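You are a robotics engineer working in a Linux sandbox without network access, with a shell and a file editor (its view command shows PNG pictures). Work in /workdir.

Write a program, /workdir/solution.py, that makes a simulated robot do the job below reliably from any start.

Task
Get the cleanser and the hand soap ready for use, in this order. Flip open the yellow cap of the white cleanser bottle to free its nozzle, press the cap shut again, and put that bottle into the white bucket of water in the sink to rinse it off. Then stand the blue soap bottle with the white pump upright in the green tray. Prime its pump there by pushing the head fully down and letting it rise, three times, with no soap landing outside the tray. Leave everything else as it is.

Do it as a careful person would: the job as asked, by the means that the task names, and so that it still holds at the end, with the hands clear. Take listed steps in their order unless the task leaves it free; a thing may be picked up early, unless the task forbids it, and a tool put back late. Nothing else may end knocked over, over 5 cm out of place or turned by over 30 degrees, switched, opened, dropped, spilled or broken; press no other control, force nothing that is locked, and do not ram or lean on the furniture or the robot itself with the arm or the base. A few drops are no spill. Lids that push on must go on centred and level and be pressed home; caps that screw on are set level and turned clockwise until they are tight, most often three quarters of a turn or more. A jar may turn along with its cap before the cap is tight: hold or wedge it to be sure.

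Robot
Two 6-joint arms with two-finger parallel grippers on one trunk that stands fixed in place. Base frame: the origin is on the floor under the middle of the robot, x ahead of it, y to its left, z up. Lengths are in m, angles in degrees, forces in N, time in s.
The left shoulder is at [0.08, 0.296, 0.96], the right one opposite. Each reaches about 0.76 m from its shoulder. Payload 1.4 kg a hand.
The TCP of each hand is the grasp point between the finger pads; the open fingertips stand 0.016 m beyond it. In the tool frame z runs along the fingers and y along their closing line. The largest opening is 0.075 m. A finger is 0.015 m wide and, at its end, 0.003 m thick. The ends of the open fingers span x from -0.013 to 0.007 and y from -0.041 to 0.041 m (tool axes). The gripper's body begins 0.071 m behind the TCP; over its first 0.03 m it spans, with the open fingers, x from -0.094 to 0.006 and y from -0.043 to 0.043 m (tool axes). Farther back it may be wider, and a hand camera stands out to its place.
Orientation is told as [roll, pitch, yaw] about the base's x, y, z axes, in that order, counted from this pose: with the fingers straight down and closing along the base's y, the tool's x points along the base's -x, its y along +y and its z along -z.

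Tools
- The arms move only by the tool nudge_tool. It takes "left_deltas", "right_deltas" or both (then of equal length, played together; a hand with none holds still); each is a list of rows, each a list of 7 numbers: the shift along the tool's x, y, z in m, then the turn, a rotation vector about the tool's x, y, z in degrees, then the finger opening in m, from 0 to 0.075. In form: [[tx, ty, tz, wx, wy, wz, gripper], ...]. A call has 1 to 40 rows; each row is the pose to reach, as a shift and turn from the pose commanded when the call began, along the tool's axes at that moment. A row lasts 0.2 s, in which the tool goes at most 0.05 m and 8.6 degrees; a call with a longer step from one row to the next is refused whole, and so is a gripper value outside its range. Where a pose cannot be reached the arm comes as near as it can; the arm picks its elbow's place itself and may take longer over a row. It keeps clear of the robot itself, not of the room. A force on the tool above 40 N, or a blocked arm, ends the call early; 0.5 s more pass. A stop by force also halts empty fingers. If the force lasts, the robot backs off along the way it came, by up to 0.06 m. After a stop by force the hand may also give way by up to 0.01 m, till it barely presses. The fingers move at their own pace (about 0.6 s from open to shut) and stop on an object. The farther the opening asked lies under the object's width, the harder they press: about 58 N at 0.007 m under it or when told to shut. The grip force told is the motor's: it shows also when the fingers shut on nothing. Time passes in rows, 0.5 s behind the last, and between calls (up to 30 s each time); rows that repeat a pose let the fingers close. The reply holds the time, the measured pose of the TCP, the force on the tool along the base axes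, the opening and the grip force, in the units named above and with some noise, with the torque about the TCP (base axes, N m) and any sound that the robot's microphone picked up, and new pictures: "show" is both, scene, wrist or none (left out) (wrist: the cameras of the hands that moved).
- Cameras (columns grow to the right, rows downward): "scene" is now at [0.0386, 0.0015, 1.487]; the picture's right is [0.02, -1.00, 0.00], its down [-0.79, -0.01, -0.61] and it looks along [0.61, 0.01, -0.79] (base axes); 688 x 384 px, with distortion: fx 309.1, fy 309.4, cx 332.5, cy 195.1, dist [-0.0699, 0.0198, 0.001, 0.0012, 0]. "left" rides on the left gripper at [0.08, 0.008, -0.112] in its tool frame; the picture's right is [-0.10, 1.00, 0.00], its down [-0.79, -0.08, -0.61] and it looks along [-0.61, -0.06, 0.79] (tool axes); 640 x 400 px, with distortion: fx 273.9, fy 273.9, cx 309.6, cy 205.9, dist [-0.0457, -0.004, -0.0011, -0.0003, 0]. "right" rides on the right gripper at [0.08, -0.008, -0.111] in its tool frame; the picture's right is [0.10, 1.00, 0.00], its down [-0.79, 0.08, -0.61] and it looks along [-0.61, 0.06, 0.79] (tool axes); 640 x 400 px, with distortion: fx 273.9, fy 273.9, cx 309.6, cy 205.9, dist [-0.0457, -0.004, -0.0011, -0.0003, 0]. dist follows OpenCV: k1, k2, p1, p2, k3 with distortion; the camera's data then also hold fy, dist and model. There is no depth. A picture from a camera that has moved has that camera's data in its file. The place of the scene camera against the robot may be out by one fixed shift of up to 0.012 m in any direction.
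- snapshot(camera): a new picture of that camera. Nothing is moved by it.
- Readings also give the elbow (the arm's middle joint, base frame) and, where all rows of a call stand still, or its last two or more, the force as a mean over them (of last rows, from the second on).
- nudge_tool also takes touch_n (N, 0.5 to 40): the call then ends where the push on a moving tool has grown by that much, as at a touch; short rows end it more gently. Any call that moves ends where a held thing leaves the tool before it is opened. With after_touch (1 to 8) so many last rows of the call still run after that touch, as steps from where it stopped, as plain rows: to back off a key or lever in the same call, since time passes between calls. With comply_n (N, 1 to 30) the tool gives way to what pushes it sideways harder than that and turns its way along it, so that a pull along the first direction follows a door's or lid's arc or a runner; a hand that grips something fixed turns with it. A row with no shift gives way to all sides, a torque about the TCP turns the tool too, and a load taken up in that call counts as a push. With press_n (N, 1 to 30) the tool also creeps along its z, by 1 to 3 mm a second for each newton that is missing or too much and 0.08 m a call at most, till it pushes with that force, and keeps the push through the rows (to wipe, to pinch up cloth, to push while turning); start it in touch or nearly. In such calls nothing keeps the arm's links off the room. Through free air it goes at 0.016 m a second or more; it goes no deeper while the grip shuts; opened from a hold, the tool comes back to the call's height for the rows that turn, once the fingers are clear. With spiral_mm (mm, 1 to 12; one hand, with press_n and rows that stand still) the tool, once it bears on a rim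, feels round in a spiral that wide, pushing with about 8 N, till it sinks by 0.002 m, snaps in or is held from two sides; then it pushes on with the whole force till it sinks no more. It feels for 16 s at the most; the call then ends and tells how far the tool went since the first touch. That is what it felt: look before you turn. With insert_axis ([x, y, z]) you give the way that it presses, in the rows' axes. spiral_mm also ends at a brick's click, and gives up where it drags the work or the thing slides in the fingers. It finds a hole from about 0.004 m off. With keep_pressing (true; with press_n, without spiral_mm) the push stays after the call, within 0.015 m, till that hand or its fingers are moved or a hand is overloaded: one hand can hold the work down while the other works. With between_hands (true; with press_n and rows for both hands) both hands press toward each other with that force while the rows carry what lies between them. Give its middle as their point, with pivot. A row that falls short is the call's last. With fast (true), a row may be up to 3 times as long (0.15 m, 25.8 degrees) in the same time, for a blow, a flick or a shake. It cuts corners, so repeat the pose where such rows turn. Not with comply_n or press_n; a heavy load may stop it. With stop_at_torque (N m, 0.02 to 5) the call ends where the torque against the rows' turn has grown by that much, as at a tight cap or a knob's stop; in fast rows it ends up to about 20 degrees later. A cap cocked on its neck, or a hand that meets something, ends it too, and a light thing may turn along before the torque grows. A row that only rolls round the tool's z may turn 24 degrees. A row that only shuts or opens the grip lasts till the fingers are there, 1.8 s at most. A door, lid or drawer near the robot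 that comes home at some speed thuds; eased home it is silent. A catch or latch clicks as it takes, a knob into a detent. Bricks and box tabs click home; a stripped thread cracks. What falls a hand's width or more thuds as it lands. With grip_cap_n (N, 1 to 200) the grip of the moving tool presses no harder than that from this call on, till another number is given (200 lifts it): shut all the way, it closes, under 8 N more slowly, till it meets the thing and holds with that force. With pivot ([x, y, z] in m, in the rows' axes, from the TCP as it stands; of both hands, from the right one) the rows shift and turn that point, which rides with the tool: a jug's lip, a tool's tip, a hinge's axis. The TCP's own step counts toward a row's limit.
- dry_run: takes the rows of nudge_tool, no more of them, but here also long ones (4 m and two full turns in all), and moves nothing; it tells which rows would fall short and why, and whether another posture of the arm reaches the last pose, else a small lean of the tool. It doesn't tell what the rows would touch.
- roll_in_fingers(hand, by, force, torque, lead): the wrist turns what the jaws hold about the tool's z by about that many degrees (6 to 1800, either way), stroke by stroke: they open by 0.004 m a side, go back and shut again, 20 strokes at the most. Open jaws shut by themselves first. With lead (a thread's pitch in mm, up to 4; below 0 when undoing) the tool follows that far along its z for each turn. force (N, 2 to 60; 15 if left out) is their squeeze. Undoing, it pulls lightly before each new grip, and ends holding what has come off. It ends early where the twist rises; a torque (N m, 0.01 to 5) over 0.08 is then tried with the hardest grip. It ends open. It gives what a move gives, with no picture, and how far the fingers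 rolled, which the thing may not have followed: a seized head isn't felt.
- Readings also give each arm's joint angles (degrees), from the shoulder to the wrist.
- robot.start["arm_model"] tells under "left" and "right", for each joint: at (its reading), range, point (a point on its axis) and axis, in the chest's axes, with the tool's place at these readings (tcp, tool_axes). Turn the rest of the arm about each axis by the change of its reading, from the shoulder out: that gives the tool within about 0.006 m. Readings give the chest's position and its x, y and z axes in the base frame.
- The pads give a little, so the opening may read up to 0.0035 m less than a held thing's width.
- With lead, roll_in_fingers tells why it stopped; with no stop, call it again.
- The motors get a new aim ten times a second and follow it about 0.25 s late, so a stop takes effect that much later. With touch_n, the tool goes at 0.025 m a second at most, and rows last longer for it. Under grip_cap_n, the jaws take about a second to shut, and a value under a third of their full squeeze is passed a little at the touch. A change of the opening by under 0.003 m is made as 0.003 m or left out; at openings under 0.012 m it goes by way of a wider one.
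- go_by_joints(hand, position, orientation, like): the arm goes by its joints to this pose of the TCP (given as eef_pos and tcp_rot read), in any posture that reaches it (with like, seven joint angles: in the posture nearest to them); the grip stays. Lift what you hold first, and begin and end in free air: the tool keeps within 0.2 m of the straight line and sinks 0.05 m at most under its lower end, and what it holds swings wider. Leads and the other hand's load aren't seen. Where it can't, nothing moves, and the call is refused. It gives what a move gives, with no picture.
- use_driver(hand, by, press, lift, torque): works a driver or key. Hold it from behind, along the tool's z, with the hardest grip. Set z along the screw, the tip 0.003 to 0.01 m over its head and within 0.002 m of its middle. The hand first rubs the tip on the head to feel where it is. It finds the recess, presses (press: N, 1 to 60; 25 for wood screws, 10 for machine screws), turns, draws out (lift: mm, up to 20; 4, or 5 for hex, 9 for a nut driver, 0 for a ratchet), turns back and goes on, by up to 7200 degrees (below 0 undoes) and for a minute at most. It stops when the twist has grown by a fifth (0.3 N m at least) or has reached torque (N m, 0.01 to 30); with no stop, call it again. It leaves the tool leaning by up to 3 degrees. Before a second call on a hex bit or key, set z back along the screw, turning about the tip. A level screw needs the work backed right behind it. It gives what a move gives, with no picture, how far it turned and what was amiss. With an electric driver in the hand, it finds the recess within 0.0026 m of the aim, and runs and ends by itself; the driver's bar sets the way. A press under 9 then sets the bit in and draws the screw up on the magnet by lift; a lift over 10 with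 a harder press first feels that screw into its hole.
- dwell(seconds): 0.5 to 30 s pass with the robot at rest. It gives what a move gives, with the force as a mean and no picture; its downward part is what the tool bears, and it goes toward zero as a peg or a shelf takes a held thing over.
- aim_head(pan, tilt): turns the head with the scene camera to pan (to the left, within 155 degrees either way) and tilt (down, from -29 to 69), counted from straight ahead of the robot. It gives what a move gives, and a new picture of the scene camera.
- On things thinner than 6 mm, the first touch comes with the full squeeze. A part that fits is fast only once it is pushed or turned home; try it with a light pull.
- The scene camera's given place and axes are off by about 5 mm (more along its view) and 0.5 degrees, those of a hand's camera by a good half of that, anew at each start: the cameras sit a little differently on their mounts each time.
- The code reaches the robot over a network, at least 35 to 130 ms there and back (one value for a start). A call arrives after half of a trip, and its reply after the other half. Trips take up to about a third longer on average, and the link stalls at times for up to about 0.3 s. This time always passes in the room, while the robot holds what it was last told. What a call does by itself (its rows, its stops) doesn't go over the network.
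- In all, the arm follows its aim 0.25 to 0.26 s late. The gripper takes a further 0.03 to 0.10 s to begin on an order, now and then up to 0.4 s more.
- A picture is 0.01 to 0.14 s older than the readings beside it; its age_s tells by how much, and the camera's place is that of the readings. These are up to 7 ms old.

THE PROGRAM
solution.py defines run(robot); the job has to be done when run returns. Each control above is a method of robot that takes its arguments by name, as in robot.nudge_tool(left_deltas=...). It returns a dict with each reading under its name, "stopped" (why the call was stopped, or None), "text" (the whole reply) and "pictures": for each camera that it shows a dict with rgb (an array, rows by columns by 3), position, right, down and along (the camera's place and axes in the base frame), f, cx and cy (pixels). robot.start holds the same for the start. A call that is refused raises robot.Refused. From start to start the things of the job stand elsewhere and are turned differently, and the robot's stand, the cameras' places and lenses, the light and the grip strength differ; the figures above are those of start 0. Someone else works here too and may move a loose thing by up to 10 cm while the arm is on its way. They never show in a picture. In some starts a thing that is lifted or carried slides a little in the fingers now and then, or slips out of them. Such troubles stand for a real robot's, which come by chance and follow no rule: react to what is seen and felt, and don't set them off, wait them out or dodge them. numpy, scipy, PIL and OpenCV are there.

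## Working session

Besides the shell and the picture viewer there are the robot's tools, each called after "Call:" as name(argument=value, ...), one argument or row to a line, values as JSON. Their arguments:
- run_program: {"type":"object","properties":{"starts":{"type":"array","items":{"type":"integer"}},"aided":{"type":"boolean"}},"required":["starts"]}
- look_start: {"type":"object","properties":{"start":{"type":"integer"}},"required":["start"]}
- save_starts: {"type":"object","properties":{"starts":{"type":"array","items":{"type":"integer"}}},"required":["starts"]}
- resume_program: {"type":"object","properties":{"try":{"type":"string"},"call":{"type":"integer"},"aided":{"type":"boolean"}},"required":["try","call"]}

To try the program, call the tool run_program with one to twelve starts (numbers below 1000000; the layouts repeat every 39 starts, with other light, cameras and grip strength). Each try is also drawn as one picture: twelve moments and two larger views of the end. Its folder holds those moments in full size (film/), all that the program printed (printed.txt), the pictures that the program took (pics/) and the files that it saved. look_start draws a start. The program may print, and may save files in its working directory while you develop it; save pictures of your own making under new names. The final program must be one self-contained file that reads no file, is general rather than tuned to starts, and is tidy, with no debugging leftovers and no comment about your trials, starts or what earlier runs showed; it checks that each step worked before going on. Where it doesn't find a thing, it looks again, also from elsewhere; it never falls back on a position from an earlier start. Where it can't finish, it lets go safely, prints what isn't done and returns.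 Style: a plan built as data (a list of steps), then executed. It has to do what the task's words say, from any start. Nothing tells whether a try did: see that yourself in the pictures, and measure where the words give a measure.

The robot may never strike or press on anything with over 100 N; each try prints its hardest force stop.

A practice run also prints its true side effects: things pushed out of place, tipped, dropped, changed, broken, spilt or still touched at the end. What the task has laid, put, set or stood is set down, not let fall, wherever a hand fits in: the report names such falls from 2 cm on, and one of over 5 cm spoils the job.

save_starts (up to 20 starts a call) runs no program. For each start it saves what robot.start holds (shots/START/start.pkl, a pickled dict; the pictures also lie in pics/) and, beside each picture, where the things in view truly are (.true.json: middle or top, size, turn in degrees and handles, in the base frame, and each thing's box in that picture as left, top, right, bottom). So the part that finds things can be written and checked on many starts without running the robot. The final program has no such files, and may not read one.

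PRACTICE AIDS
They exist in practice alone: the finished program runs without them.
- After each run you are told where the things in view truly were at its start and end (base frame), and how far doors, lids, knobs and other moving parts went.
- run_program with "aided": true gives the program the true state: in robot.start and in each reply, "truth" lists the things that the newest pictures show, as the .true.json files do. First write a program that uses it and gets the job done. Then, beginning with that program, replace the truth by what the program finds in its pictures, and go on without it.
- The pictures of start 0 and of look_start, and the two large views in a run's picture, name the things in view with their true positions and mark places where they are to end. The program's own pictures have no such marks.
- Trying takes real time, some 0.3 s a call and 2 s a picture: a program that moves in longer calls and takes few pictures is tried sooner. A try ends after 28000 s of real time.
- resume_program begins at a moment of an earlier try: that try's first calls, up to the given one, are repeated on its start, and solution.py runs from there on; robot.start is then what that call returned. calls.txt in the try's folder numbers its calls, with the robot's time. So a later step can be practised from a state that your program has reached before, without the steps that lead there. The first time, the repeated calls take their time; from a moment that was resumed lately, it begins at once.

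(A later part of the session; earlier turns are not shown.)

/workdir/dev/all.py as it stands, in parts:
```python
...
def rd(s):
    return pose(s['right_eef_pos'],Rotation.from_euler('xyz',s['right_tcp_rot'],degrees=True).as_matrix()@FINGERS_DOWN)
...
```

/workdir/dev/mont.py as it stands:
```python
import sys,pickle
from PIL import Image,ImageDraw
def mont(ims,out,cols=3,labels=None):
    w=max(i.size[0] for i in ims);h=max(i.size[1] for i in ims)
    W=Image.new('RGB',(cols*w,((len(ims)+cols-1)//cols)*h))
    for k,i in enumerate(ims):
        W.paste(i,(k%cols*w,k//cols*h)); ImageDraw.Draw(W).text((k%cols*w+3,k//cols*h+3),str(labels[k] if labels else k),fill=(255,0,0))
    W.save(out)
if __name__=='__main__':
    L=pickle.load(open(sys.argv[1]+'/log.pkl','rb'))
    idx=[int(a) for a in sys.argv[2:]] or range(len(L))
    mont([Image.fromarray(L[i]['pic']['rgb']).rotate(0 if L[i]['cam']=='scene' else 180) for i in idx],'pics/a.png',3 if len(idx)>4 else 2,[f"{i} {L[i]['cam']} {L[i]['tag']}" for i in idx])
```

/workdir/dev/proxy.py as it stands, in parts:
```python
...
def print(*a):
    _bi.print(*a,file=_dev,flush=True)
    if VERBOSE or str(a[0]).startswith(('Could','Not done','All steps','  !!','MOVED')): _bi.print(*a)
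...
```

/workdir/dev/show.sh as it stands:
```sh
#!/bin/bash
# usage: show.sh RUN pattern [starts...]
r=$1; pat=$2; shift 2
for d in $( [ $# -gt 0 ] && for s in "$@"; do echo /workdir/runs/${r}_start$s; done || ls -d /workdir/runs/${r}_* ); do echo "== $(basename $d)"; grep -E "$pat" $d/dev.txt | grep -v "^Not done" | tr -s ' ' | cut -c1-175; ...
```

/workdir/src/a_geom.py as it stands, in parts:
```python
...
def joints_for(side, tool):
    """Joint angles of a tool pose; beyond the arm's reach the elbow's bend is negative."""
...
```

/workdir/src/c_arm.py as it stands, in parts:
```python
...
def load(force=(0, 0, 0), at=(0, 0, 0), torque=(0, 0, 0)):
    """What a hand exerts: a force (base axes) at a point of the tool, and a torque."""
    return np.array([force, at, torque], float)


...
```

Call:
run_program(
  starts=[49,38,75,4,5,6,7,8],
  aided=true,
)

```text
start 49: the program ran to its end; ended at 270 s after 211 calls; force stops 1, the hardest at 40 N; side effects: hand soap tipped; peg tray was pushed out of place; cream cleanser was let fall 3 cm into its place; picture: runs/025_start49/film.png
truly, at the start (base frame, m): cream cleanser flip lid middle [0.647, -0.259, 1.038], turned to -0.0 degrees (shut 0.0, open 150.0); cream cleanser middle [0.647, -0.259, 0.931], turned -139.0 degrees; bucket middle [0.703, 0.029, 0.751], turned -84.0 degrees; hand soap bottle middle [0.756, -0.249, 0.894], turned 172.0 degrees; hand soap pump middle [0.759, -0.248, 0.976], slid to -0.0 (shut 0.0, open 0.009); peg tray middle [0.505, -0.404, 0.934], turned 171.0 degrees
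truly, at the end (base frame, m): cream cleanser flip lid middle [0.662, 0.028, 0.836], turned to -0.0 degrees (shut 0.0, open 150.0); cream cleanser middle [0.662, 0.027, 0.729], turned -177.0 degrees; bucket middle [0.703, 0.029, 0.751], turned -84.0 degrees; hand soap bottle middle [0.489, -0.489, 0.938], turned 167.0 degrees; peg tray top [0.476, -0.622, 0.956], turned 177.0 degrees; hand soap pump middle [0.563, -0.524, 0.941], slid to -0.0 (shut 0.0, open 0.009); peg tray middle [0.476, -0.622, 0.94], turned 177.0 degrees; soil level dial middle [0.631, -0.604, 1.024], turned to 76.0 degrees (shut 0.0, open 114.0); wash temperature dial middle [0.631, -0.712, 1.024], turned to 76.0 degrees (shut 0.0, open 114.0); washer lid middle [0.317, -0.861, 0.911], turned to -0.0 degrees (shut 0.0, open 103.0)
truly, parts that move: cream cleanser flip lid turns from 0 (shut) to 150 (open) degrees: -0 at the start, -0 to 149.2 on the way, -0 at the end; hand soap pump slides from 0 (shut) to 9 (open) mm: -0 at the start, -0 to -0 on the way, -0 at the end; outlet test button slides from 0 (shut) to 2 (open) mm: -0 at the start, -0 to -0 on the way, -0 at the end; outlet reset button slides from 0 (shut) to 2 (open) mm: -0 at the start, -0 to -0 on the way, -0 at the end; soil level dial turns from 0 (shut) to 114 (open) degrees: 76 at the start, 76 to 76 on the way, 76 at the end; bucket handle turns from 0 (shut) to 164 (open) degrees: -0 at the start, -0 to -0 on the way, -0 at the end; wash temperature dial turns from 0 (shut) to 114 (open) degrees: 76 at the start, 76 to 76 on the way, 76 at the end; washer lid turns from 0 (shut) to 103 (open) degrees: -0 at the start, -0 to -0 on the way, -0 at the end
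  !! 142 stopped in row 5 (right hand): the arm was blocked; the commanded pose is now the measured one
Could not stand the soap in the tray: stopped in row 5 (right hand): the arm was blocked; the commanded pose is now the measured one
  !! 146 stopped in row 6 (right hand): the force on the tool passed its limit at 40 N (the readings are from after the stop); the commanded pose is now the measured one
Could not stand the soap in the tray: the soap's pump is not seen
Could not stand the soap in the tray: the soap's pump is not seen
Not done: stand the soap in the tray; make pump stroke 1 of 3; make pump stroke 2 of 3; make pump stroke 3 of 3; take the hands clear

start 38: the program ran to its end; ended at 299 s after 234 calls; force stops 0; side effects: hand soap tipped; hand soap pump was pressed out of turn; picture: runs/025_start38/film.png
truly, at the start (base frame, m): cream cleanser flip lid middle [0.61, -0.213, 1.038], turned to -0.0 degrees (shut 0.0, open 150.0); cream cleanser middle [0.61, -0.213, 0.931], turned 12.0 degrees; bucket middle [0.653, 0.079, 0.751], turned -84.0 degrees; hand soap bottle middle [0.776, -0.218, 0.894], turned -86.0 degrees; peg tray top [0.6, -0.359, 0.918], turned -2.0 degrees; hand soap pump middle [0.774, -0.215, 0.976], slid to -0.0 (shut 0.0, open 0.009); peg tray middle [0.6, -0.359, 0.934], turned -2.0 degrees; bucket handle middle [0.667, -0.056, 0.886], turned to -0.0 degrees (shut 0.0, open 164.0); tall plastic cup middle [0.665, -0.132, 0.695], turned -90.0 degrees; soil level dial middle [0.581, -0.554, 1.024], turned to 76.0 degrees (shut 0.0, open 114.0)
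truly, at the end (base frame, m): cream cleanser flip lid middle [0.65, 0.119, 0.836], turned to -0.0 degrees (shut 0.0, open 150.0); cream cleanser middle [0.65, 0.119, 0.729], turned 69.0 degrees; bucket middle [0.653, 0.079, 0.751], turned -84.0 degrees; hand soap bottle middle [0.663, -0.395, 0.954], turned -11.0 degrees; peg tray top [0.611, -0.36, 0.918], turned -1.0 degrees; hand soap pump middle [0.738, -0.415, 0.981], slid to -0.0 (shut 0.0, open 0.009); soil level dial middle [0.581, -0.554, 1.024], turned to 76.0 degrees (shut 0.0, open 114.0); wash temperature dial middle [0.581, -0.662, 1.024], turned to 76.0 degrees (shut 0.0, open 114.0); peg tray middle [0.611, -0.36, 0.934], turned -1.0 degrees; washer lid middle [0.267, -0.811, 0.911], turned to -0.0 degrees (shut 0.0, open 103.0)
truly, parts that move: cream cleanser flip lid turns from 0 (shut) to 150 (open) degrees: -0 at the start, -0 to 139.9 on the way, -0 at the end; hand soap pump slides from 0 (shut) to 9 (open) mm: -0 at the start, -0 to 7.4 on the way, -0 at the end; bucket handle turns from 0 (shut) to 164 (open) degrees: -0 at the start, -0 to -0 on the way, -0 at the end; soil level dial turns from 0 (shut) to 114 (open) degrees: 76 at the start, 76 to 76 on the way, 76 at the end; swivel spout turns from -35 (shut) to 60 (open) degrees: 35.5 at the start, 35.5 to 35.5 on the way, 35.5 at the end; wash temperature dial turns from 0 (shut) to 114 (open) degrees: 76 at the start, 76 to 76 on the way, 76 at the end; washer lid turns from 0 (shut) to 103 (open) degrees: -0 at the start, -0 to -0 on the way, -0 at the end; washer cycle dial turns from 0 (shut) to 225 (open) degrees: 0 at the start, 0 to 0 on the way, 0 at the end
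Could not find the soap: the soap's pump is not seen
Could not find the soap: the soap's pump is not seen
Could not make pump stroke 2 of 3: the pump's head did not go fully down
Could not make pump stroke 2 of 3: the fingers missed the pump's head
Could not make pump stroke 2 of 3: the soap's pump is not seen
Not done: make pump stroke 2 of 3; make pump stroke 3 of 3; take the hands clear

start 75: the program ran to its end; ended at 252 s after 203 calls; force stops 0; side effects: none; picture: runs/025_start75/film.png
truly, at the start (base frame, m): cream cleanser flip lid middle [0.607, -0.207, 1.038], turned to -0.0 degrees (shut 0.0, open 150.0); cream cleanser middle [0.607, -0.207, 0.931], turned 64.0 degrees; bucket middle [0.653, 0.079, 0.751], turned -84.0 degrees; hand soap bottle middle [0.752, -0.208, 0.894], turned -2.0 degrees; peg tray top [0.484, -0.363, 0.918], turned -13.0 degrees; hand soap pump middle [0.749, -0.209, 0.976], slid to -0.0 (shut 0.0, open 0.009); peg tray middle [0.484, -0.363, 0.934], turned -13.0 degrees; soil level dial middle [0.581, -0.554, 1.024], turned to 76.0 degrees (shut 0.0, open 114.0); washer lid middle [0.267, -0.811, 0.911], turned to -0.0 degrees (shut 0.0, open 103.0); wash temperature dial middle [0.581, -0.662, 1.024], turned to 76.0 degrees (shut 0.0, open 114.0); night light middle [0.664, 0.48, 1.216], turned 0.0 degrees; measuring cup middle [0.727, 0.412, 0.957], turned -63.0 degrees
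truly, at the end (base frame, m): cream cleanser flip lid middle [0.61, 0.092, 0.836], turned to -0.0 degrees (shut 0.0, open 150.0); cream cleanser middle [0.61, 0.092, 0.729], turned 16.0 degrees; bucket middle [0.652, 0.08, 0.751], turned -84.0 degrees; hand soap bottle middle [0.492, -0.369, 0.984], turned -27.0 degrees; peg tray top [0.484, -0.363, 0.918], turned -13.0 degrees; hand soap pump middle [0.489, -0.369, 1.066], slid to -0.0 (shut 0.0, open 0.009); peg tray middle [0.484, -0.363, 0.934], turned -13.0 degrees; soil level dial middle [0.581, -0.554, 1.024], turned to 76.0 degrees (shut 0.0, open 114.0); wash temperature dial middle [0.581, -0.662, 1.024], turned to 76.0 degrees (shut 0.0, open 114.0); washer lid middle [0.267, -0.811, 0.911], turned to -0.0 degrees (shut 0.0, open 103.0)
truly, parts that move: cream cleanser flip lid turns from 0 (shut) to 150 (open) degrees: -0 at the start, -0 to 148.2 on the way, -0 at the end; hand soap pump slides from 0 (shut) to 9 (open) mm: -0 at the start, -0 to 9 on the way, -0 at the end; soil level dial turns from 0 (shut) to 114 (open) degrees: 76 at the start, 76 to 76 on the way, 76 at the end; washer lid turns from 0 (shut) to 103 (open) degrees: -0 at the start, -0 to -0 on the way, -0 at the end; wash temperature dial turns from 0 (shut) to 114 (open) degrees: 76 at the start, 76 to 76 on the way, 76 at the end; washer cycle dial turns from 0 (shut) to 225 (open) degrees: 0 at the start, 0 to 0 on the way, 0 at the end; bucket handle turns from 0 (shut) to 164 (open) degrees: -0 at the start, -0 to -0 on the way, -0 at the end; swivel spout turns from -35 (shut) to 60 (open) degrees: 35.5 at the start, 35.5 to 35.5 on the way, 35.5 at the end
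All steps are done.

start 4: the program ran to its end; ended at 231 s after 174 calls; force stops 0; side effects: none; picture: runs/025_start4/film.png
truly, at the start (base frame, m): cream cleanser flip lid middle [0.544, -0.205, 1.038], turned to -0.0 degrees (shut 0.0, open 150.0); cream cleanser middle [0.544, -0.205, 0.931], turned -1.0 degrees; bucket middle [0.653, 0.079, 0.751], turned -84.0 degrees; hand soap bottle middle [0.759, -0.211, 0.894], turned -132.0 degrees; hand soap pump middle [0.76, -0.208, 0.976], slid to -0.0 (shut 0.0, open 0.009); peg tray middle [0.5, -0.365, 0.934], turned 0.0 degrees; bucket handle middle [0.667, -0.056, 0.886], turned to -0.0 degrees (shut 0.0, open 164.0); tall plastic cup middle [0.665, -0.132, 0.695], turned -90.0 degrees; soil level dial middle [0.581, -0.554, 1.024], turned to 76.0 degrees (shut 0.0, open 114.0)
truly, at the end (base frame, m): cream cleanser flip lid middle [0.661, 0.112, 0.836], turned to -0.0 degrees (shut 0.0, open 150.0); cream cleanser middle [0.661, 0.113, 0.729], turned 66.0 degrees; bucket middle [0.653, 0.079, 0.751], turned -84.0 degrees; hand soap bottle middle [0.472, -0.369, 0.984], turned 168.0 degrees; hand soap pump middle [0.476, -0.368, 1.066], slid to -0.0 (shut 0.0, open 0.009); peg tray middle [0.5, -0.365, 0.934], turned 0.0 degrees; soil level dial middle [0.581, -0.554, 1.024], turned to 76.0 degrees (shut 0.0, open 114.0); wash temperature dial middle [0.581, -0.662, 1.024], turned to 76.0 degrees (shut 0.0, open 114.0); washer lid middle [0.267, -0.811, 0.911], turned to -0.0 degrees (shut 0.0, open 103.0); washer cycle dial middle [0.577, -0.815, 1.015], turned to 0.0 degrees (shut 0.0, open 225.0)
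truly, parts that move: cream cleanser flip lid turns from 0 (shut) to 150 (open) degrees: -0 at the start, -0 to 141.6 on the way, -0 at the end; hand soap pump slides from 0 (shut) to 9 (open) mm: -0 at the start, -0 to 9 on the way, -0 at the end; bucket handle turns from 0 (shut) to 164 (open) degrees: -0 at the start, -0 to -0 on the way, -0 at the end; soil level dial turns from 0 (shut) to 114 (open) degrees: 76 at the start, 76 to 76 on the way, 76 at the end; outlet test button slides from 0 (shut) to 2 (open) mm: -0 at the start, -0 to -0 on the way, -0 at the end; outlet reset button slides from 0 (shut) to 2 (open) mm: -0 at the start, -0 to -0 on the way, -0 at the end; swivel spout turns from -35 (shut) to 60 (open) degrees: 35.5 at the start, 35.5 to 35.5 on the way, 35.5 at the end; wash temperature dial turns from 0 (shut) to 114 (open) degrees: 76 at the start, 76 to 76 on the way, 76 at the end
All steps are done.

start 5: the program ran to its end; ended at 211 s after 170 calls; force stops 0; side effects: none; picture: runs/025_start5/film.png
truly, at the start (base frame, m): cream cleanser flip lid middle [0.501, -0.201, 1.038], turned to -0.0 degrees (shut 0.0, open 150.0); cream cleanser middle [0.501, -0.201, 0.931], turned -3.0 degrees; bucket middle [0.653, 0.079, 0.751], turned -84.0 degrees; hand soap bottle middle [0.661, -0.215, 0.894], turned 139.0 degrees; peg tray top [0.47, -0.361, 0.918], turned 178.0 degrees; hand soap pump middle [0.664, -0.216, 0.976], slid to -0.0 (shut 0.0, open 0.009); peg tray middle [0.47, -0.361, 0.934], turned 178.0 degrees; soil level dial middle [0.581, -0.554, 1.024], turned to 76.0 degrees (shut 0.0, open 114.0); washer lid middle [0.267, -0.811, 0.911], turned to -0.0 degrees (shut 0.0, open 103.0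); wash temperature dial middle [0.581, -0.662, 1.024], turned to 76.0 degrees (shut 0.0, open 114.0); outlet test button middle [0.663, 0.493, 1.168], slid to -0.0 (shut 0.0, open 0.002); outlet reset button middle [0.663, 0.493, 1.177], slid to -0.0 (shut 0.0, open 0.002); night light middle [0.664, 0.48, 1.216], turned 0.0 degrees; measuring cup middle [0.727, 0.412, 0.957], turned -63.0 degrees
truly, at the end (base frame, m): cream cleanser flip lid middle [0.656, 0.108, 0.836], turned to -0.0 degrees (shut 0.0, open 150.0); cream cleanser middle [0.655, 0.108, 0.729], turned 61.0 degrees; bucket middle [0.653, 0.079, 0.751], turned -84.0 degrees; hand soap bottle middle [0.455, -0.366, 0.984], turned 156.0 degrees; peg tray top [0.47, -0.361, 0.918], turned 178.0 degrees; hand soap pump middle [0.458, -0.366, 1.066], slid to -0.0 (shut 0.0, open 0.009); peg tray middle [0.47, -0.361, 0.934], turned 178.0 degrees; soil level dial middle [0.581, -0.554, 1.024], turned to 76.0 degrees (shut 0.0, open 114.0); wash temperature dial middle [0.581, -0.662, 1.024], turned to 76.0 degrees (shut 0.0, open 114.0); washer lid middle [0.267, -0.811, 0.911], turned to -0.0 degrees (shut 0.0, open 103.0)
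truly, parts that move: cream cleanser flip lid turns from 0 (shut) to 150 (open) degrees: -0 at the start, -0 to 143.1 on the way, -0 at the end; hand soap pump slides from 0 (shut) to 9 (open) mm: -0 at the start, -0 to 9 on the way, -0 at the end; soil level dial turns from 0 (shut) to 114 (open) degrees: 76 at the start, 76 to 76 on the way, 76 at the end; washer lid turns from 0 (shut) to 103 (open) degrees: -0 at the start, -0 to -0 on the way, -0 at the end; wash temperature dial turns from 0 (shut) to 114 (open) degrees: 76 at the start, 76 to 76 on the way, 76 at the end; outlet test button slides from 0 (shut) to 2 (open) mm: -0 at the start, -0 to -0 on the way, -0 at the end; outlet reset button slides from 0 (shut) to 2 (open) mm: -0 at the start, -0 to -0 on the way, -0 at the end; washer cycle dial turns from 0 (shut) to 225 (open) degrees: 0 at the start, 0 to 0 on the way, 0 at the end
All steps are done.

start 6: the program ran to its end; ended at 220 s after 174 calls; force stops 0; side effects: none; picture: runs/025_start6/film.png
truly, at the start (base frame, m): cream cleanser flip lid middle [0.603, -0.205, 1.038], turned to -0.0 degrees (shut 0.0, open 150.0); cream cleanser middle [0.603, -0.205, 0.931], turned -9.0 degrees; bucket middle [0.653, 0.079, 0.751], turned -84.0 degrees; hand soap bottle middle [0.727, -0.212, 0.894], turned 100.0 degrees; hand soap pump middle [0.728, -0.215, 0.976], slid to -0.0 (shut 0.0, open 0.009); peg tray middle [0.509, -0.357, 0.934], turned 170.0 degrees; bucket handle middle [0.667, -0.056, 0.886], turned to -0.0 degrees (shut 0.0, open 164.0); tall plastic cup middle [0.665, -0.132, 0.695], turned -90.0 degrees; soil level dial middle [0.581, -0.554, 1.024], turned to 76.0 degrees (shut 0.0, open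 114.0)
truly, at the end (base frame, m): cream cleanser flip lid middle [0.659, 0.113, 0.836], turned to -0.0 degrees (shut 0.0, open 150.0); cream cleanser middle [0.658, 0.113, 0.729], turned 68.0 degrees; bucket middle [0.653, 0.079, 0.751], turned -84.0 degrees; hand soap bottle middle [0.483, -0.357, 0.984], turned 141.0 degrees; hand soap pump middle [0.486, -0.358, 1.066], slid to -0.0 (shut 0.0, open 0.009); peg tray middle [0.509, -0.357, 0.934], turned 170.0 degrees; soil level dial middle [0.581, -0.554, 1.024], turned to 76.0 degrees (shut 0.0, open 114.0); wash temperature dial middle [0.581, -0.662, 1.024], turned to 76.0 degrees (shut 0.0, open 114.0); washer lid middle [0.267, -0.811, 0.911], turned to -0.0 degrees (shut 0.0, open 103.0); washer cycle dial middle [0.577, -0.815, 1.015], turned to 0.0 degrees (shut 0.0, open 225.0)
truly, parts that move: cream cleanser flip lid turns from 0 (shut) to 150 (open) degrees: -0 at the start, -0 to 142.6 on the way, -0 at the end; hand soap pump slides from 0 (shut) to 9 (open) mm: -0 at the start, -0 to 9 on the way, -0 at the end; bucket handle turns from 0 (shut) to 164 (open) degrees: -0 at the start, -0 to -0 on the way, -0 at the end; soil level dial turns from 0 (shut) to 114 (open) degrees: 76 at the start, 76 to 76 on the way, 76 at the end; outlet test button slides from 0 (shut) to 2 (open) mm: -0 at the start, -0 to -0 on the way, -0 at the end; outlet reset button slides from 0 (shut) to 2 (open) mm: -0 at the start, -0 to -0 on the way, -0 at the end; swivel spout turns from -35 (shut) to 60 (open) degrees: 35.5 at the start, 35.5 to 35.5 on the way, 35.5 at the end; wash temperature dial turns from 0 (shut) to 114 (open) degrees: 76 at the start, 76 to 76 on the way, 76 at the end
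All steps are done.

start 7: the program ran to its end; ended at 225 s after 179 calls; force stops 0; side effects: none; picture: runs/025_start7/film.png
truly, at the start (base frame, m): cream cleanser flip lid middle [0.631, -0.255, 1.038], turned to -0.0 degrees (shut 0.0, open 150.0); cream cleanser middle [0.631, -0.255, 0.931], turned -20.0 degrees; bucket middle [0.653, 0.029, 0.751], turned -84.0 degrees; hand soap bottle middle [0.729, -0.257, 0.894], turned 101.0 degrees; hand soap pump middle [0.731, -0.26, 0.976], slid to -0.0 (shut 0.0, open 0.009); peg tray middle [0.5, -0.415, 0.934], turned 0.0 degrees; bucket handle middle [0.667, -0.106, 0.886], turned to -0.0 degrees (shut 0.0, open 164.0); tall plastic cup middle [0.665, -0.182, 0.695], turned -90.0 degrees; measuring cup middle [0.727, 0.362, 0.957], turned -63.0 degrees
truly, at the end (base frame, m): cream cleanser flip lid middle [0.639, 0.073, 0.836], turned to -0.0 degrees (shut 0.0, open 150.0); cream cleanser middle [0.639, 0.073, 0.729], turned 73.0 degrees; bucket middle [0.653, 0.029, 0.751], turned -84.0 degrees; hand soap bottle middle [0.471, -0.407, 0.984], turned 129.0 degrees; hand soap pump middle [0.474, -0.409, 1.066], slid to -0.0 (shut 0.0, open 0.009); peg tray middle [0.5, -0.415, 0.934], turned 0.0 degrees; soil level dial middle [0.581, -0.604, 1.024], turned to 76.0 degrees (shut 0.0, open 114.0); wash temperature dial middle [0.581, -0.712, 1.024], turned to 76.0 degrees (shut 0.0, open 114.0); washer lid middle [0.267, -0.861, 0.911], turned to -0.0 degrees (shut 0.0, open 103.0)
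truly, parts that move: cream cleanser flip lid turns from 0 (shut) to 150 (open) degrees: -0 at the start, -0 to 142.3 on the way, -0 at the end; hand soap pump slides from 0 (shut) to 9 (open) mm: -0 at the start, -0 to 9 on the way, -0 at the end; bucket handle turns from 0 (shut) to 164 (open) degrees: -0 at the start, -0 to -0 on the way, -0 at the end; soil level dial turns from 0 (shut) to 114 (open) degrees: 76 at the start, 76 to 76 on the way, 76 at the end; wash temperature dial turns from 0 (shut) to 114 (open) degrees: 76 at the start, 76 to 76 on the way, 76 at the end; washer lid turns from 0 (shut) to 103 (open) degrees: -0 at the start, -0 to -0 on the way, -0 at the end; swivel spout turns from -35 (shut) to 60 (open) degrees: 35.5 at the start, 35.5 to 35.5 on the way, 35.5 at the end; cold tap handle turns from 0 (shut) to 80 (open) degrees: 0 at the start, 0 to 0 on the way, 0 at the end
All steps are done.

start 8: the program ran to its end; ended at 218 s after 171 calls; force stops 0; side effects: none; picture: runs/025_start8/film.png
truly, at the start (base frame, m): cream cleanser flip lid middle [0.585, -0.264, 1.038], turned to -0.0 degrees (shut 0.0, open 150.0); cream cleanser middle [0.585, -0.263, 0.931], turned 23.0 degrees; bucket middle [0.653, 0.029, 0.751], turned -84.0 degrees; hand soap bottle middle [0.69, -0.249, 0.894], turned -13.0 degrees; hand soap pump middle [0.687, -0.249, 0.976], slid to -0.0 (shut 0.0, open 0.009); peg tray middle [0.544, -0.405, 0.934], turned 174.0 degrees; bucket handle middle [0.667, -0.106, 0.886], turned to -0.0 degrees (shut 0.0, open 164.0); tall plastic cup middle [0.665, -0.182, 0.695], turned -90.0 degrees; measuring cup middle [0.727, 0.362, 0.957], turned -63.0 degrees
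truly, at the end (base frame, m): cream cleanser flip lid middle [0.646, 0.072, 0.836], turned to -0.0 degrees (shut 0.0, open 150.0); cream cleanser middle [0.646, 0.073, 0.729], turned 73.0 degrees; bucket middle [0.653, 0.029, 0.751], turned -84.0 degrees; hand soap bottle middle [0.541, -0.407, 0.984], turned -32.0 degrees; peg tray top [0.543, -0.405, 0.918], turned 174.0 degrees; hand soap pump middle [0.537, -0.407, 1.066], slid to -0.0 (shut 0.0, open 0.009); peg tray middle [0.543, -0.405, 0.934], turned 174.0 degrees; soil level dial middle [0.581, -0.604, 1.024], turned to 76.0 degrees (shut 0.0, open 114.0); wash temperature dial middle [0.581, -0.712, 1.024], turned to 76.0 degrees (shut 0.0, open 114.0); washer lid middle [0.267, -0.861, 0.911], turned to -0.0 degrees (shut 0.0, open 103.0)
truly, parts that move: cream cleanser flip lid turns from 0 (shut) to 150 (open) degrees: -0 at the start, -0 to 150 on the way, -0 at the end; hand soap pump slides from 0 (shut) to 9 (open) mm: -0 at the start, -0 to 9 on the way, -0 at the end; bucket handle turns from 0 (shut) to 164 (open) degrees: -0 at the start, -0 to -0 on the way, -0 at the end; outlet test button slides from 0 (shut) to 2 (open) mm: -0 at the start, -0 to -0 on the way, -0 at the end; soil level dial turns from 0 (shut) to 114 (open) degrees: 76 at the start, 76 to 76 on the way, 76 at the end; wash temperature dial turns from 0 (shut) to 114 (open) degrees: 76 at the start, 76 to 76 on the way, 76 at the end; washer lid turns from 0 (shut) to 103 (open) degrees: -0 at the start, -0 to -0 on the way, -0 at the end; swivel spout turns from -35 (shut) to 60 (open) degrees: 35.5 at the start, 35.5 to 35.5 on the way, 35.5 at the end
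All steps are done.
```

```bash
cd /workdir && dev/show.sh 025 'off|moving|  S|  H|  P|tray|Could|bucket|down|MOVED|!!' 49 38; dev/show.sh 025 'moving' 75 4 5 6 7 8
```

```text
== 025_start49
off [ 0. 1. -2.4 -5. 0.4 1.3] mount [-0.1 -1.7 -2.3] D [31.8 2. -0.4] tab 3 bucket ([-1.0, 0.0], -0.3) tray ([-13.0, -2.0], 1.4) front 0.476
 T 42 lid -0.0 [0.644, -0.261, 0.931] -175.0 0 down at [ 0.677 -0.255 1.024] err [-1.7 1.4 -0.3] F -0.3 lag 0.008 w 0.0432 [0.703, 0.029, 0.751]
off [ 0. 1. -2.4 -5. 0.4 1.3] mount [-0.1 -1.7 -2.3] D [32.3 1.3 0.6] tab 3 bucket ([-2.0, 1.0], -0.3) tray ([-13.0, -2.0], 1.4) front 0.476
 moving 57 2.8
 moving 58 12.0
 moving 59 10.5
 moving 60 9.5
 moving 61 3.3
bucket check 0.007 0.9
bucket plan [30.236 0.009] [ 0.687 0.034 5.732 -2.719] clear -0.000
bucket check 0.006 0.4
 T 114 lid -0.0 [0.655, 0.025, 0.762] -177.0 4 down at [0.694 0.039 0.861] err [ 7.1 4.7 31.9] F -1.4 lag 0.042 w 0.0424 [0.703, 0.029, 0.751]
 T 116 lid -0.0 [0.655, 0.025, 0.762] -177.0 4 in bucket at [0.694 0.039 0.861] err [ 7.1 4.7 31.9] F -1.4 lag 0.042 w 0.0424 [0.703, 0.029, 0.751]
 tray 123 [-12. -3.] 2
 S 124 from head err [18.7 -5.3 -0.6] nozzle -11 [0.756, -0.249, 0.894] 0 []
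 S 133 placed rough [10. 14.] err [5.5 1.9 2.1] nozzle -7 [0.756, -0.249, 0.894] 0 [0.37, 0.22, 0.46]
 moving 136 3.3
 moving 137 12.8
 moving 138 7.1
 moving 139 8.8
 S 140 sighted err [5.6 2.9 0.7] nozzle -7 [0.756, -0.249, 0.894] 0 [0.36, 0.63]
 !! 142 stopped in row 5 (right hand): the arm was blocked; the commanded pose is now the measured one
Could not stand the soap in the tray: stopped in row 5 (right hand): the arm was blocked; the commanded pose is now the measured one
 !! 146 stopped in row 6 (right hand): the force on the tool passed its limit at 40 N (the readings are from after the stop); the commanded pose is now the measured one
 tray 147 [-13. -1.] 1
 S 148 from head err [15.7 -5.3 -0.6] nozzle -11 [0.756, -0.249, 0.894] 0 []
 S 157 placed rough [13. 14.] err [5.5 1.2 2.7] nozzle -3 [0.756, -0.249, 0.894] 0 [0.38, 0.24, 0.35]
 moving 160 2.8
 moving 161 20.6
 moving 162 18.4
 moving 163 9.7
 moving 164 8.3
 S 165 sighted err [5.6 2.8 0.6] nozzle -3 [0.756, -0.249, 0.894] 0 [0.44, 0.49]
 tray 175 [ 2. -45.] -26
 H 177 err [-15.3 2.3 7.6] axis true [ 7. -8.] seen [ 0. -6.] nozzle -2 [0.977, 1.12] 0.0257
 T 178 lid -0.0 [0.662, 0.027, 0.729] -177.0 0 down at [ 0.491 -0.491 1.036] err [-2.6 -1.6 2.5] F 1.4 lag 0.012 w 0.0257 [0.703, 0.029, 0.751]
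 H 180 err [-17.9 15.3 9.4] axis true [ 20. -12.] seen [0. 0.] nozzle 7 [0.91, 1.054] 0.0257
Could not stand the soap in the tray: the soap's pump is not seen
 tray 197 [ -4. -11.] -1
 S 198 from head err [-98.3 22.7 39.4] nozzle -6 [0.489, -0.489, 0.938] 85 [0.12, 0.09, 0.25]
Could not stand the soap in the tray: the soap's pump is not seen
== 025_start38
off [ 0. 0.9 -1.6 2.8 0.6 2. ] mount [-4.9 1.3 0.4] D [-3.6 3.5 -0.2] tab -2 bucket ([-3.0, -2.0], -1.4) tray ([2.0, -7.0], 0.3) front 0.438
bucket check 0.004 1.5
bucket plan [26.367 0.012] [ 0.637 0.117 64.926 -3.158] clear 0.019
bucket check 0.004 1.5
 T 81 lid -0.0 [0.644, 0.117, 0.73] 69.0 3 down at [0.635 0.12 0.828] err [-1.2 3. -0.3] F -0.8 lag 0.007 w 0.0426 [0.653, 0.079, 0.751]
 T 83 lid -0.0 [0.644, 0.117, 0.73] 69.0 3 in bucket at [0.635 0.12 0.828] err [-1.2 3. -0.3] F -0.8 lag 0.007 w 0.0426 [0.653, 0.079, 0.751]
 tray 90 [ 2. -6.] 1
 S 91 from head err [-16.4 3.5 0.2] nozzle -113 [0.776, -0.218, 0.894] 0 []
Could not find the soap: the soap's pump is not seen
 tray 105 [ 3. -6.] 0
 S 106 from head err [-13.4 3.5 0.2] nozzle -113 [0.776, -0.218, 0.894] 0 [0.2, 0.22, 0.27]
Could not find the soap: the soap's pump is not seen
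 tray 120 [ 2. -7.] 0
 S 121 from head err [-16.4 3.5 0.2] nozzle -113 [0.776, -0.218, 0.894] 0 [0.23, 0.24, 0.31]
 S 130 placed rough [-25. 2.] err [-0.6 1.1 -1.1] nozzle 11 [0.776, -0.218, 0.894] 0 [0.21, 0.26, 0.31]
 S 133 sighted err [-0.7 1.8 1.6] nozzle 11 [0.776, -0.218, 0.894] 0 [0.37, 0.7]
 tray 141 [ 2. -6.] 0
 H 143 err [ 2.9 2.1 10.2] axis true [ 3. -2.] seen [0. 0.] nozzle 1 [0.979, 1.113] 0.0261
 T 144 lid -0.0 [0.65, 0.119, 0.729] 69.0 0 down at [ 0.586 -0.366 1.037] err [ 1.8 -2.6 7.3] F -1.4 lag 0.018 w 0.0261 [0.653, 0.079, 0.751]
 H 146 err [ 3.9 3.5 -0.8] axis true [ 1. -2.] seen [0. 0.] nozzle 1 [0.917, 1.052] 0.0261
 S 158 placed rough [-10. -1.] err [-2.5 -0.3 3.1] nozzle -2 [0.586, -0.364, 0.984] 0 [0.21, 0.46, 0.29]
 S 162 sighted err [-1.7 1.1 3.9] nozzle -2 [0.586, -0.364, 0.984] 0 [0.48, 0.15]
 P 171 [-17. 45.] seen 0.01 true 0.0074 0 [ -1.4 -0.6 -16.6] [ -1.9 -0.6 -29.9] w 0.0211 0.0211 noz -179 lag 0.095 [0.31]
 S 175 risen 0.0025 err [-2.7 1.1 3.9] nozzle -2 [0.587, -0.364, 0.984] 0 [0.47]
 S 177 sighted err [-2.9 0.7 3.6] nozzle -2 [0.587, -0.364, 0.984] 0 [0.45, 0.97]
 P 186 [-17. 45.] seen 0.002 true -0.0 0 [ -0.4 -0.5 -24.3] [ -2.3 -1.3 -30.6] w 0.0205 0.0203 noz -179 lag 0.099 [0.37]
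Could not make pump stroke 2 of 3: the pump's head did not go fully down
 tray 194 [ 3. -4.] 1
 S 195 from head err [-1.4 -0.5 0.2] nozzle -166 [0.587, -0.364, 0.984] 0 []
 S 204 placed rough [-10. -4.] err [-3.6 0.6 2.9] nozzle -2 [0.587, -0.364, 0.984] 0 [0.51, 0.34, 0.26]
 S 208 sighted err [-3.3 0.8 3.3] nozzle -2 [0.587, -0.364, 0.984] 0 [0.53, 0.35]
Could not make pump stroke 2 of 3: the fingers missed the pump's head
 tray 220 [ 3. -6.] 1
 S 221 from head err [-123.4 36.5 94.2] nozzle 172 [0.663, -0.395, 0.954] 73 []
Could not make pump stroke 2 of 3: the soap's pump is not seen
== 025_start75
== 025_start4
== 025_start5
== 025_start6
 moving 47 2.5
== 025_start7
== 025_start8
```

```bash
cd /workdir && cat > dev/calls.py <<'E'
import sys; sys.path.insert(0,'/workdir/dev')
from all import *
C=pickle.load(open(f'/workdir/runs/{sys.argv[1]}/calls.pkl','rb'))
a,b=map(int,sys.argv[2:4])
for n,name,kw,r in C:
    if a<=n<=b:
        extra=[l for l in r['text'].split('\n') if not l.startswith(('time_s','left_','right_','chest','head'))]
        print(n,name,len(kw.get('right_deltas',[])),r['time_s'],np.round(r['right_eef_pos'],3),joints_for('right',rd(r)).round(1),r['right_wrist_force'],r['right_grip_width'],' | '.join(extra)[:230])
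E
python3 dev/calls.py 025_start38 156 190; python3 dev/calls.py 025_start49 130 147
```

```text
156 nudge_tool 8 212.5 [ 0.523 -0.358  1.116] [ -6.4 -75.3  52.9  65.3  -1.3  -2.4] [-3.9, 1.1, -4.5] 0.075 right joints allow a turn about the tool's z of: [120.0, -110.0]
159 nudge_tool 2 214.4 [ 0.575 -0.36   1.111] [ -4.1 -64.7  41.2  63.9 -10.    6.7] [0.9, -1.2, 0.3] 0.075 right joints allow a turn about the tool's z of: [110.0, -120.0]
160 nudge_tool 2 215.5 [ 0.575 -0.361  1.111] [ -4.1 -64.6  41.3  63.8 -10.2   6.9] [-5.5, -0.9, -3.8] 0.0419 right joints allow a turn about the tool's z of: [110.0, -120.0]
163 nudge_tool 4 217.2 [ 0.577 -0.36   1.078] [ -3.9 -66.2  50.8  56.8 -10.2   6.9] [6.7, 0.3, 3.5] 0.0419 right joints allow a turn about the tool's z of: [110.0, -120.0]
164 nudge_tool 2 218.1 [ 0.577 -0.361  1.077] [ -4.2 -66.3  51.   56.6  -9.8   6.9] [2.0, -0.7, 1.3] 0.0419 right joints allow a turn about the tool's z of: [110.0, -120.0]
165 nudge_tool 2 219.1 [ 0.575 -0.36   1.077] [ -4.2 -66.2  50.7  57.3  -9.5   7. ] [-4.4, 0.1, -2.4] 0.0419 right joints allow a turn about the tool's z of: [110.0, -130.0]
166 nudge_tool 2 220.1 [ 0.577 -0.361  1.074] [ -4.4 -65.2  49.5  58.3  -9.4   7.2] [1.5, 0.7, 1.1] 0.0419 right joints allow a turn about the tool's z of: [110.0, -130.0]
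167 nudge_tool 2 221.2 [ 0.576 -0.361  1.072] [ -4.3 -64.9  49.3  58.7  -9.4   6.8] [-3.7, 0.3, -1.8] 0.0419 right joints allow a turn about the tool's z of: [110.0, -120.0]
168 nudge_tool 2 222.5 [ 0.577 -0.361  1.071] [ -4.3 -64.7  49.2  58.7  -9.4   6.8] [-5.7, 1.0, 0.3] 0.0211 right joints allow a turn about the tool's z of: [110.0, -120.0]
169 nudge_tool 16 226.3 [ 0.576 -0.361  1.058] [ -4.5 -64.9  51.9  57.   -9.    7.1] [-0.3, -0.1, 15.4] 0.0211 right joints allow a turn about the tool's z of: [110.0, -130.0]
172 nudge_tool 7 228.9 [ 0.579 -0.362  1.072] [ -4.4 -64.4  48.7  58.7  -9.3   6.9] [6.9, -0.5, 4.4] 0.0211 right joints allow a turn about the tool's z of: [110.0, -120.0]
173 nudge_tool 2 231.0 [ 0.579 -0.361  1.071] [ -4.4 -64.3  48.5  58.8  -9.2   6.9] [-0.2, 0.5, 0.0] 0.0421 right joints allow a turn about the tool's z of: [110.0, -120.0]
178 nudge_tool 1 232.8 [ 0.578 -0.362  1.07 ] [ -4.4 -64.6  49.5  58.1  -9.6   6.8] [7.1, -0.6, 3.3] 0.0421 right joints allow a turn about the tool's z of: [110.0, -120.0]
179 nudge_tool 2 233.7 [ 0.578 -0.362  1.067] [ -4.4 -64.6  49.7  58.1  -9.5   6.8] [1.5, 0.6, 0.5] 0.0421 right joints allow a turn about the tool's z of: [110.0, -120.0]
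180 nudge_tool 2 234.7 [ 0.577 -0.362  1.069] [ -4.4 -64.3  48.8  59.1  -9.5   6.8] [-1.9, 0.3, -1.0] 0.0421 right joints allow a turn about the tool's z of: [110.0, -120.0]
181 nudge_tool 2 235.7 [ 0.577 -0.362  1.066] [ -4.4 -64.   48.7  59.3  -9.5   6.8] [-3.3, -0.1, -2.2] 0.0421 right joints allow a turn about the tool's z of: [110.0, -120.0]
182 nudge_tool 2 236.6 [ 0.578 -0.361  1.062] [ -4.4 -63.1  47.9  60.2  -9.3   7. ] [-5.7, 1.3, -3.0] 0.0421 right joints allow a turn about the tool's z of: [110.0, -130.0]
183 nudge_tool 2 237.8 [ 0.578 -0.362  1.063] [ -4.4 -62.9  47.2  60.7  -9.4   6.9] [-4.6, 0.9, 0.1] 0.0205 right joints allow a turn about the tool's z of: [110.0, -130.0]
184 nudge_tool 16 241.6 [ 0.576 -0.362  1.057] [ -4.5 -63.8  49.9  59.   -9.2   6.9] [-3.0, 0.8, 15.1] 0.0203 right joints allow a turn about the tool's z of: [110.0, -130.0]
187 nudge_tool 7 244.2 [ 0.578 -0.361  1.063] [ -4.3 -63.8  48.9  59.1  -9.4   6.7] [-6.1, -0.8, -4.4] 0.0203 right joints allow a turn about the tool's z of: [110.0, -120.0]
188 nudge_tool 2 246.2 [ 0.578 -0.362  1.064] [ -4.3 -63.7  48.9  59.2  -9.5   6.7] [0.2, -0.5, -0.2] 0.0424 right joints allow a turn about the tool's z of: [110.0, -120.0]
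189 nudge_tool 1 246.9 [ 0.578 -0.362  1.064] [ -4.3 -63.7  48.9  59.2  -9.5   6.7] [-0.4, -0.6, 0.0] 0.0424 right joints allow a turn about the tool's z of: [110.0, -120.0]
190 nudge_tool 2 248.1 [ 0.578 -0.362  1.064] [ -4.3 -63.7  48.9  59.2  -9.5   6.7] [-1.1, -0.1, 0.1] 0.0563 right joints allow a turn about the tool's z of: [110.0, -120.0]
131 nudge_tool 8 183.9 [ 0.673 -0.263  1.003] [  3.7 -38.5  21.6  59.6  -0.4  -1. ] [8.1, -0.3, 2.5] 0.075 right joints allow a turn about the tool's z of: [120.0, -120.0]
134 nudge_tool 4 186.5 [ 0.727 -0.25   0.97 ] [  5.7 -41.6  47.7  18.2  -5.8   0.7] [-0.2, -1.3, 2.0] 0.075 right joints allow a turn about the tool's z of: [110.0, -120.0]
141 nudge_tool 2 188.9 [ 0.726 -0.25   0.958] [  5.6 -40.7  47.7  18.4  -5.6   0.7] [-5.5, -0.4, -0.2] 0.0601 right joints allow a turn about the tool's z of: [110.0, -120.0]
142 nudge_tool 5 191.1 [ 0.767 -0.248  0.889] [  5.4 -17.5  15.8  32.   -5.4   0.7] [16.2, 1.5, 0.1] 0.0601 right joints allow a turn about the tool's z of: [110.0, -120.0] | stops so far: 1 | stopped in row 5 (right hand): the arm was blocked; the commanded pose is now the measured one
143 nudge_tool 1 191.9 [ 0.769 -0.248  0.898] [  5.4 -18.3  16.1  31.3  -5.4   0.7] [14.6, 1.9, 0.3] 0.0601 right joints allow a turn about the tool's z of: [110.0, -120.0] | stops so far: 1
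144 nudge_tool 2 193.2 [ 0.77  -0.248  0.899] [  5.4 -18.1  15.8  30.9  -5.4   0.6] [9.9, -0.1, 0.1] 0.074 right joints allow a turn about the tool's z of: [110.0, -120.0] | stops so far: 1
145 nudge_tool 2 194.3 [ 0.732 -0.246  0.944] [  5.9 -38.9  48.7  14.7  -5.5   0.8] [6.8, -0.2, -0.2] 0.074 right joints allow a turn about the tool's z of: [110.0, -120.0] | stops so far: 1
146 nudge_tool 22 196.2 [ 0.706 -0.244  1.018] [  3.3 -51.3  58.5  11.2   4.3   7.5] [-8.9, -1.6, -2.6] 0.074 right joints allow a turn about the tool's z of: [110.0, -120.0] | stops so far: 2, the hardest at 40 N | stopped in row 6 (right hand): the force on the tool passed its limit at 40 N (the readings are from after the stop); the co
147 aim_head 0 197.4 [ 0.701 -0.245  1.005] [  3.4 -51.2  59.1  13.    4.1   7. ] [-8.7, -0.4, -1.9] 0.074 stops so far: 2, the hardest at 40 N
```

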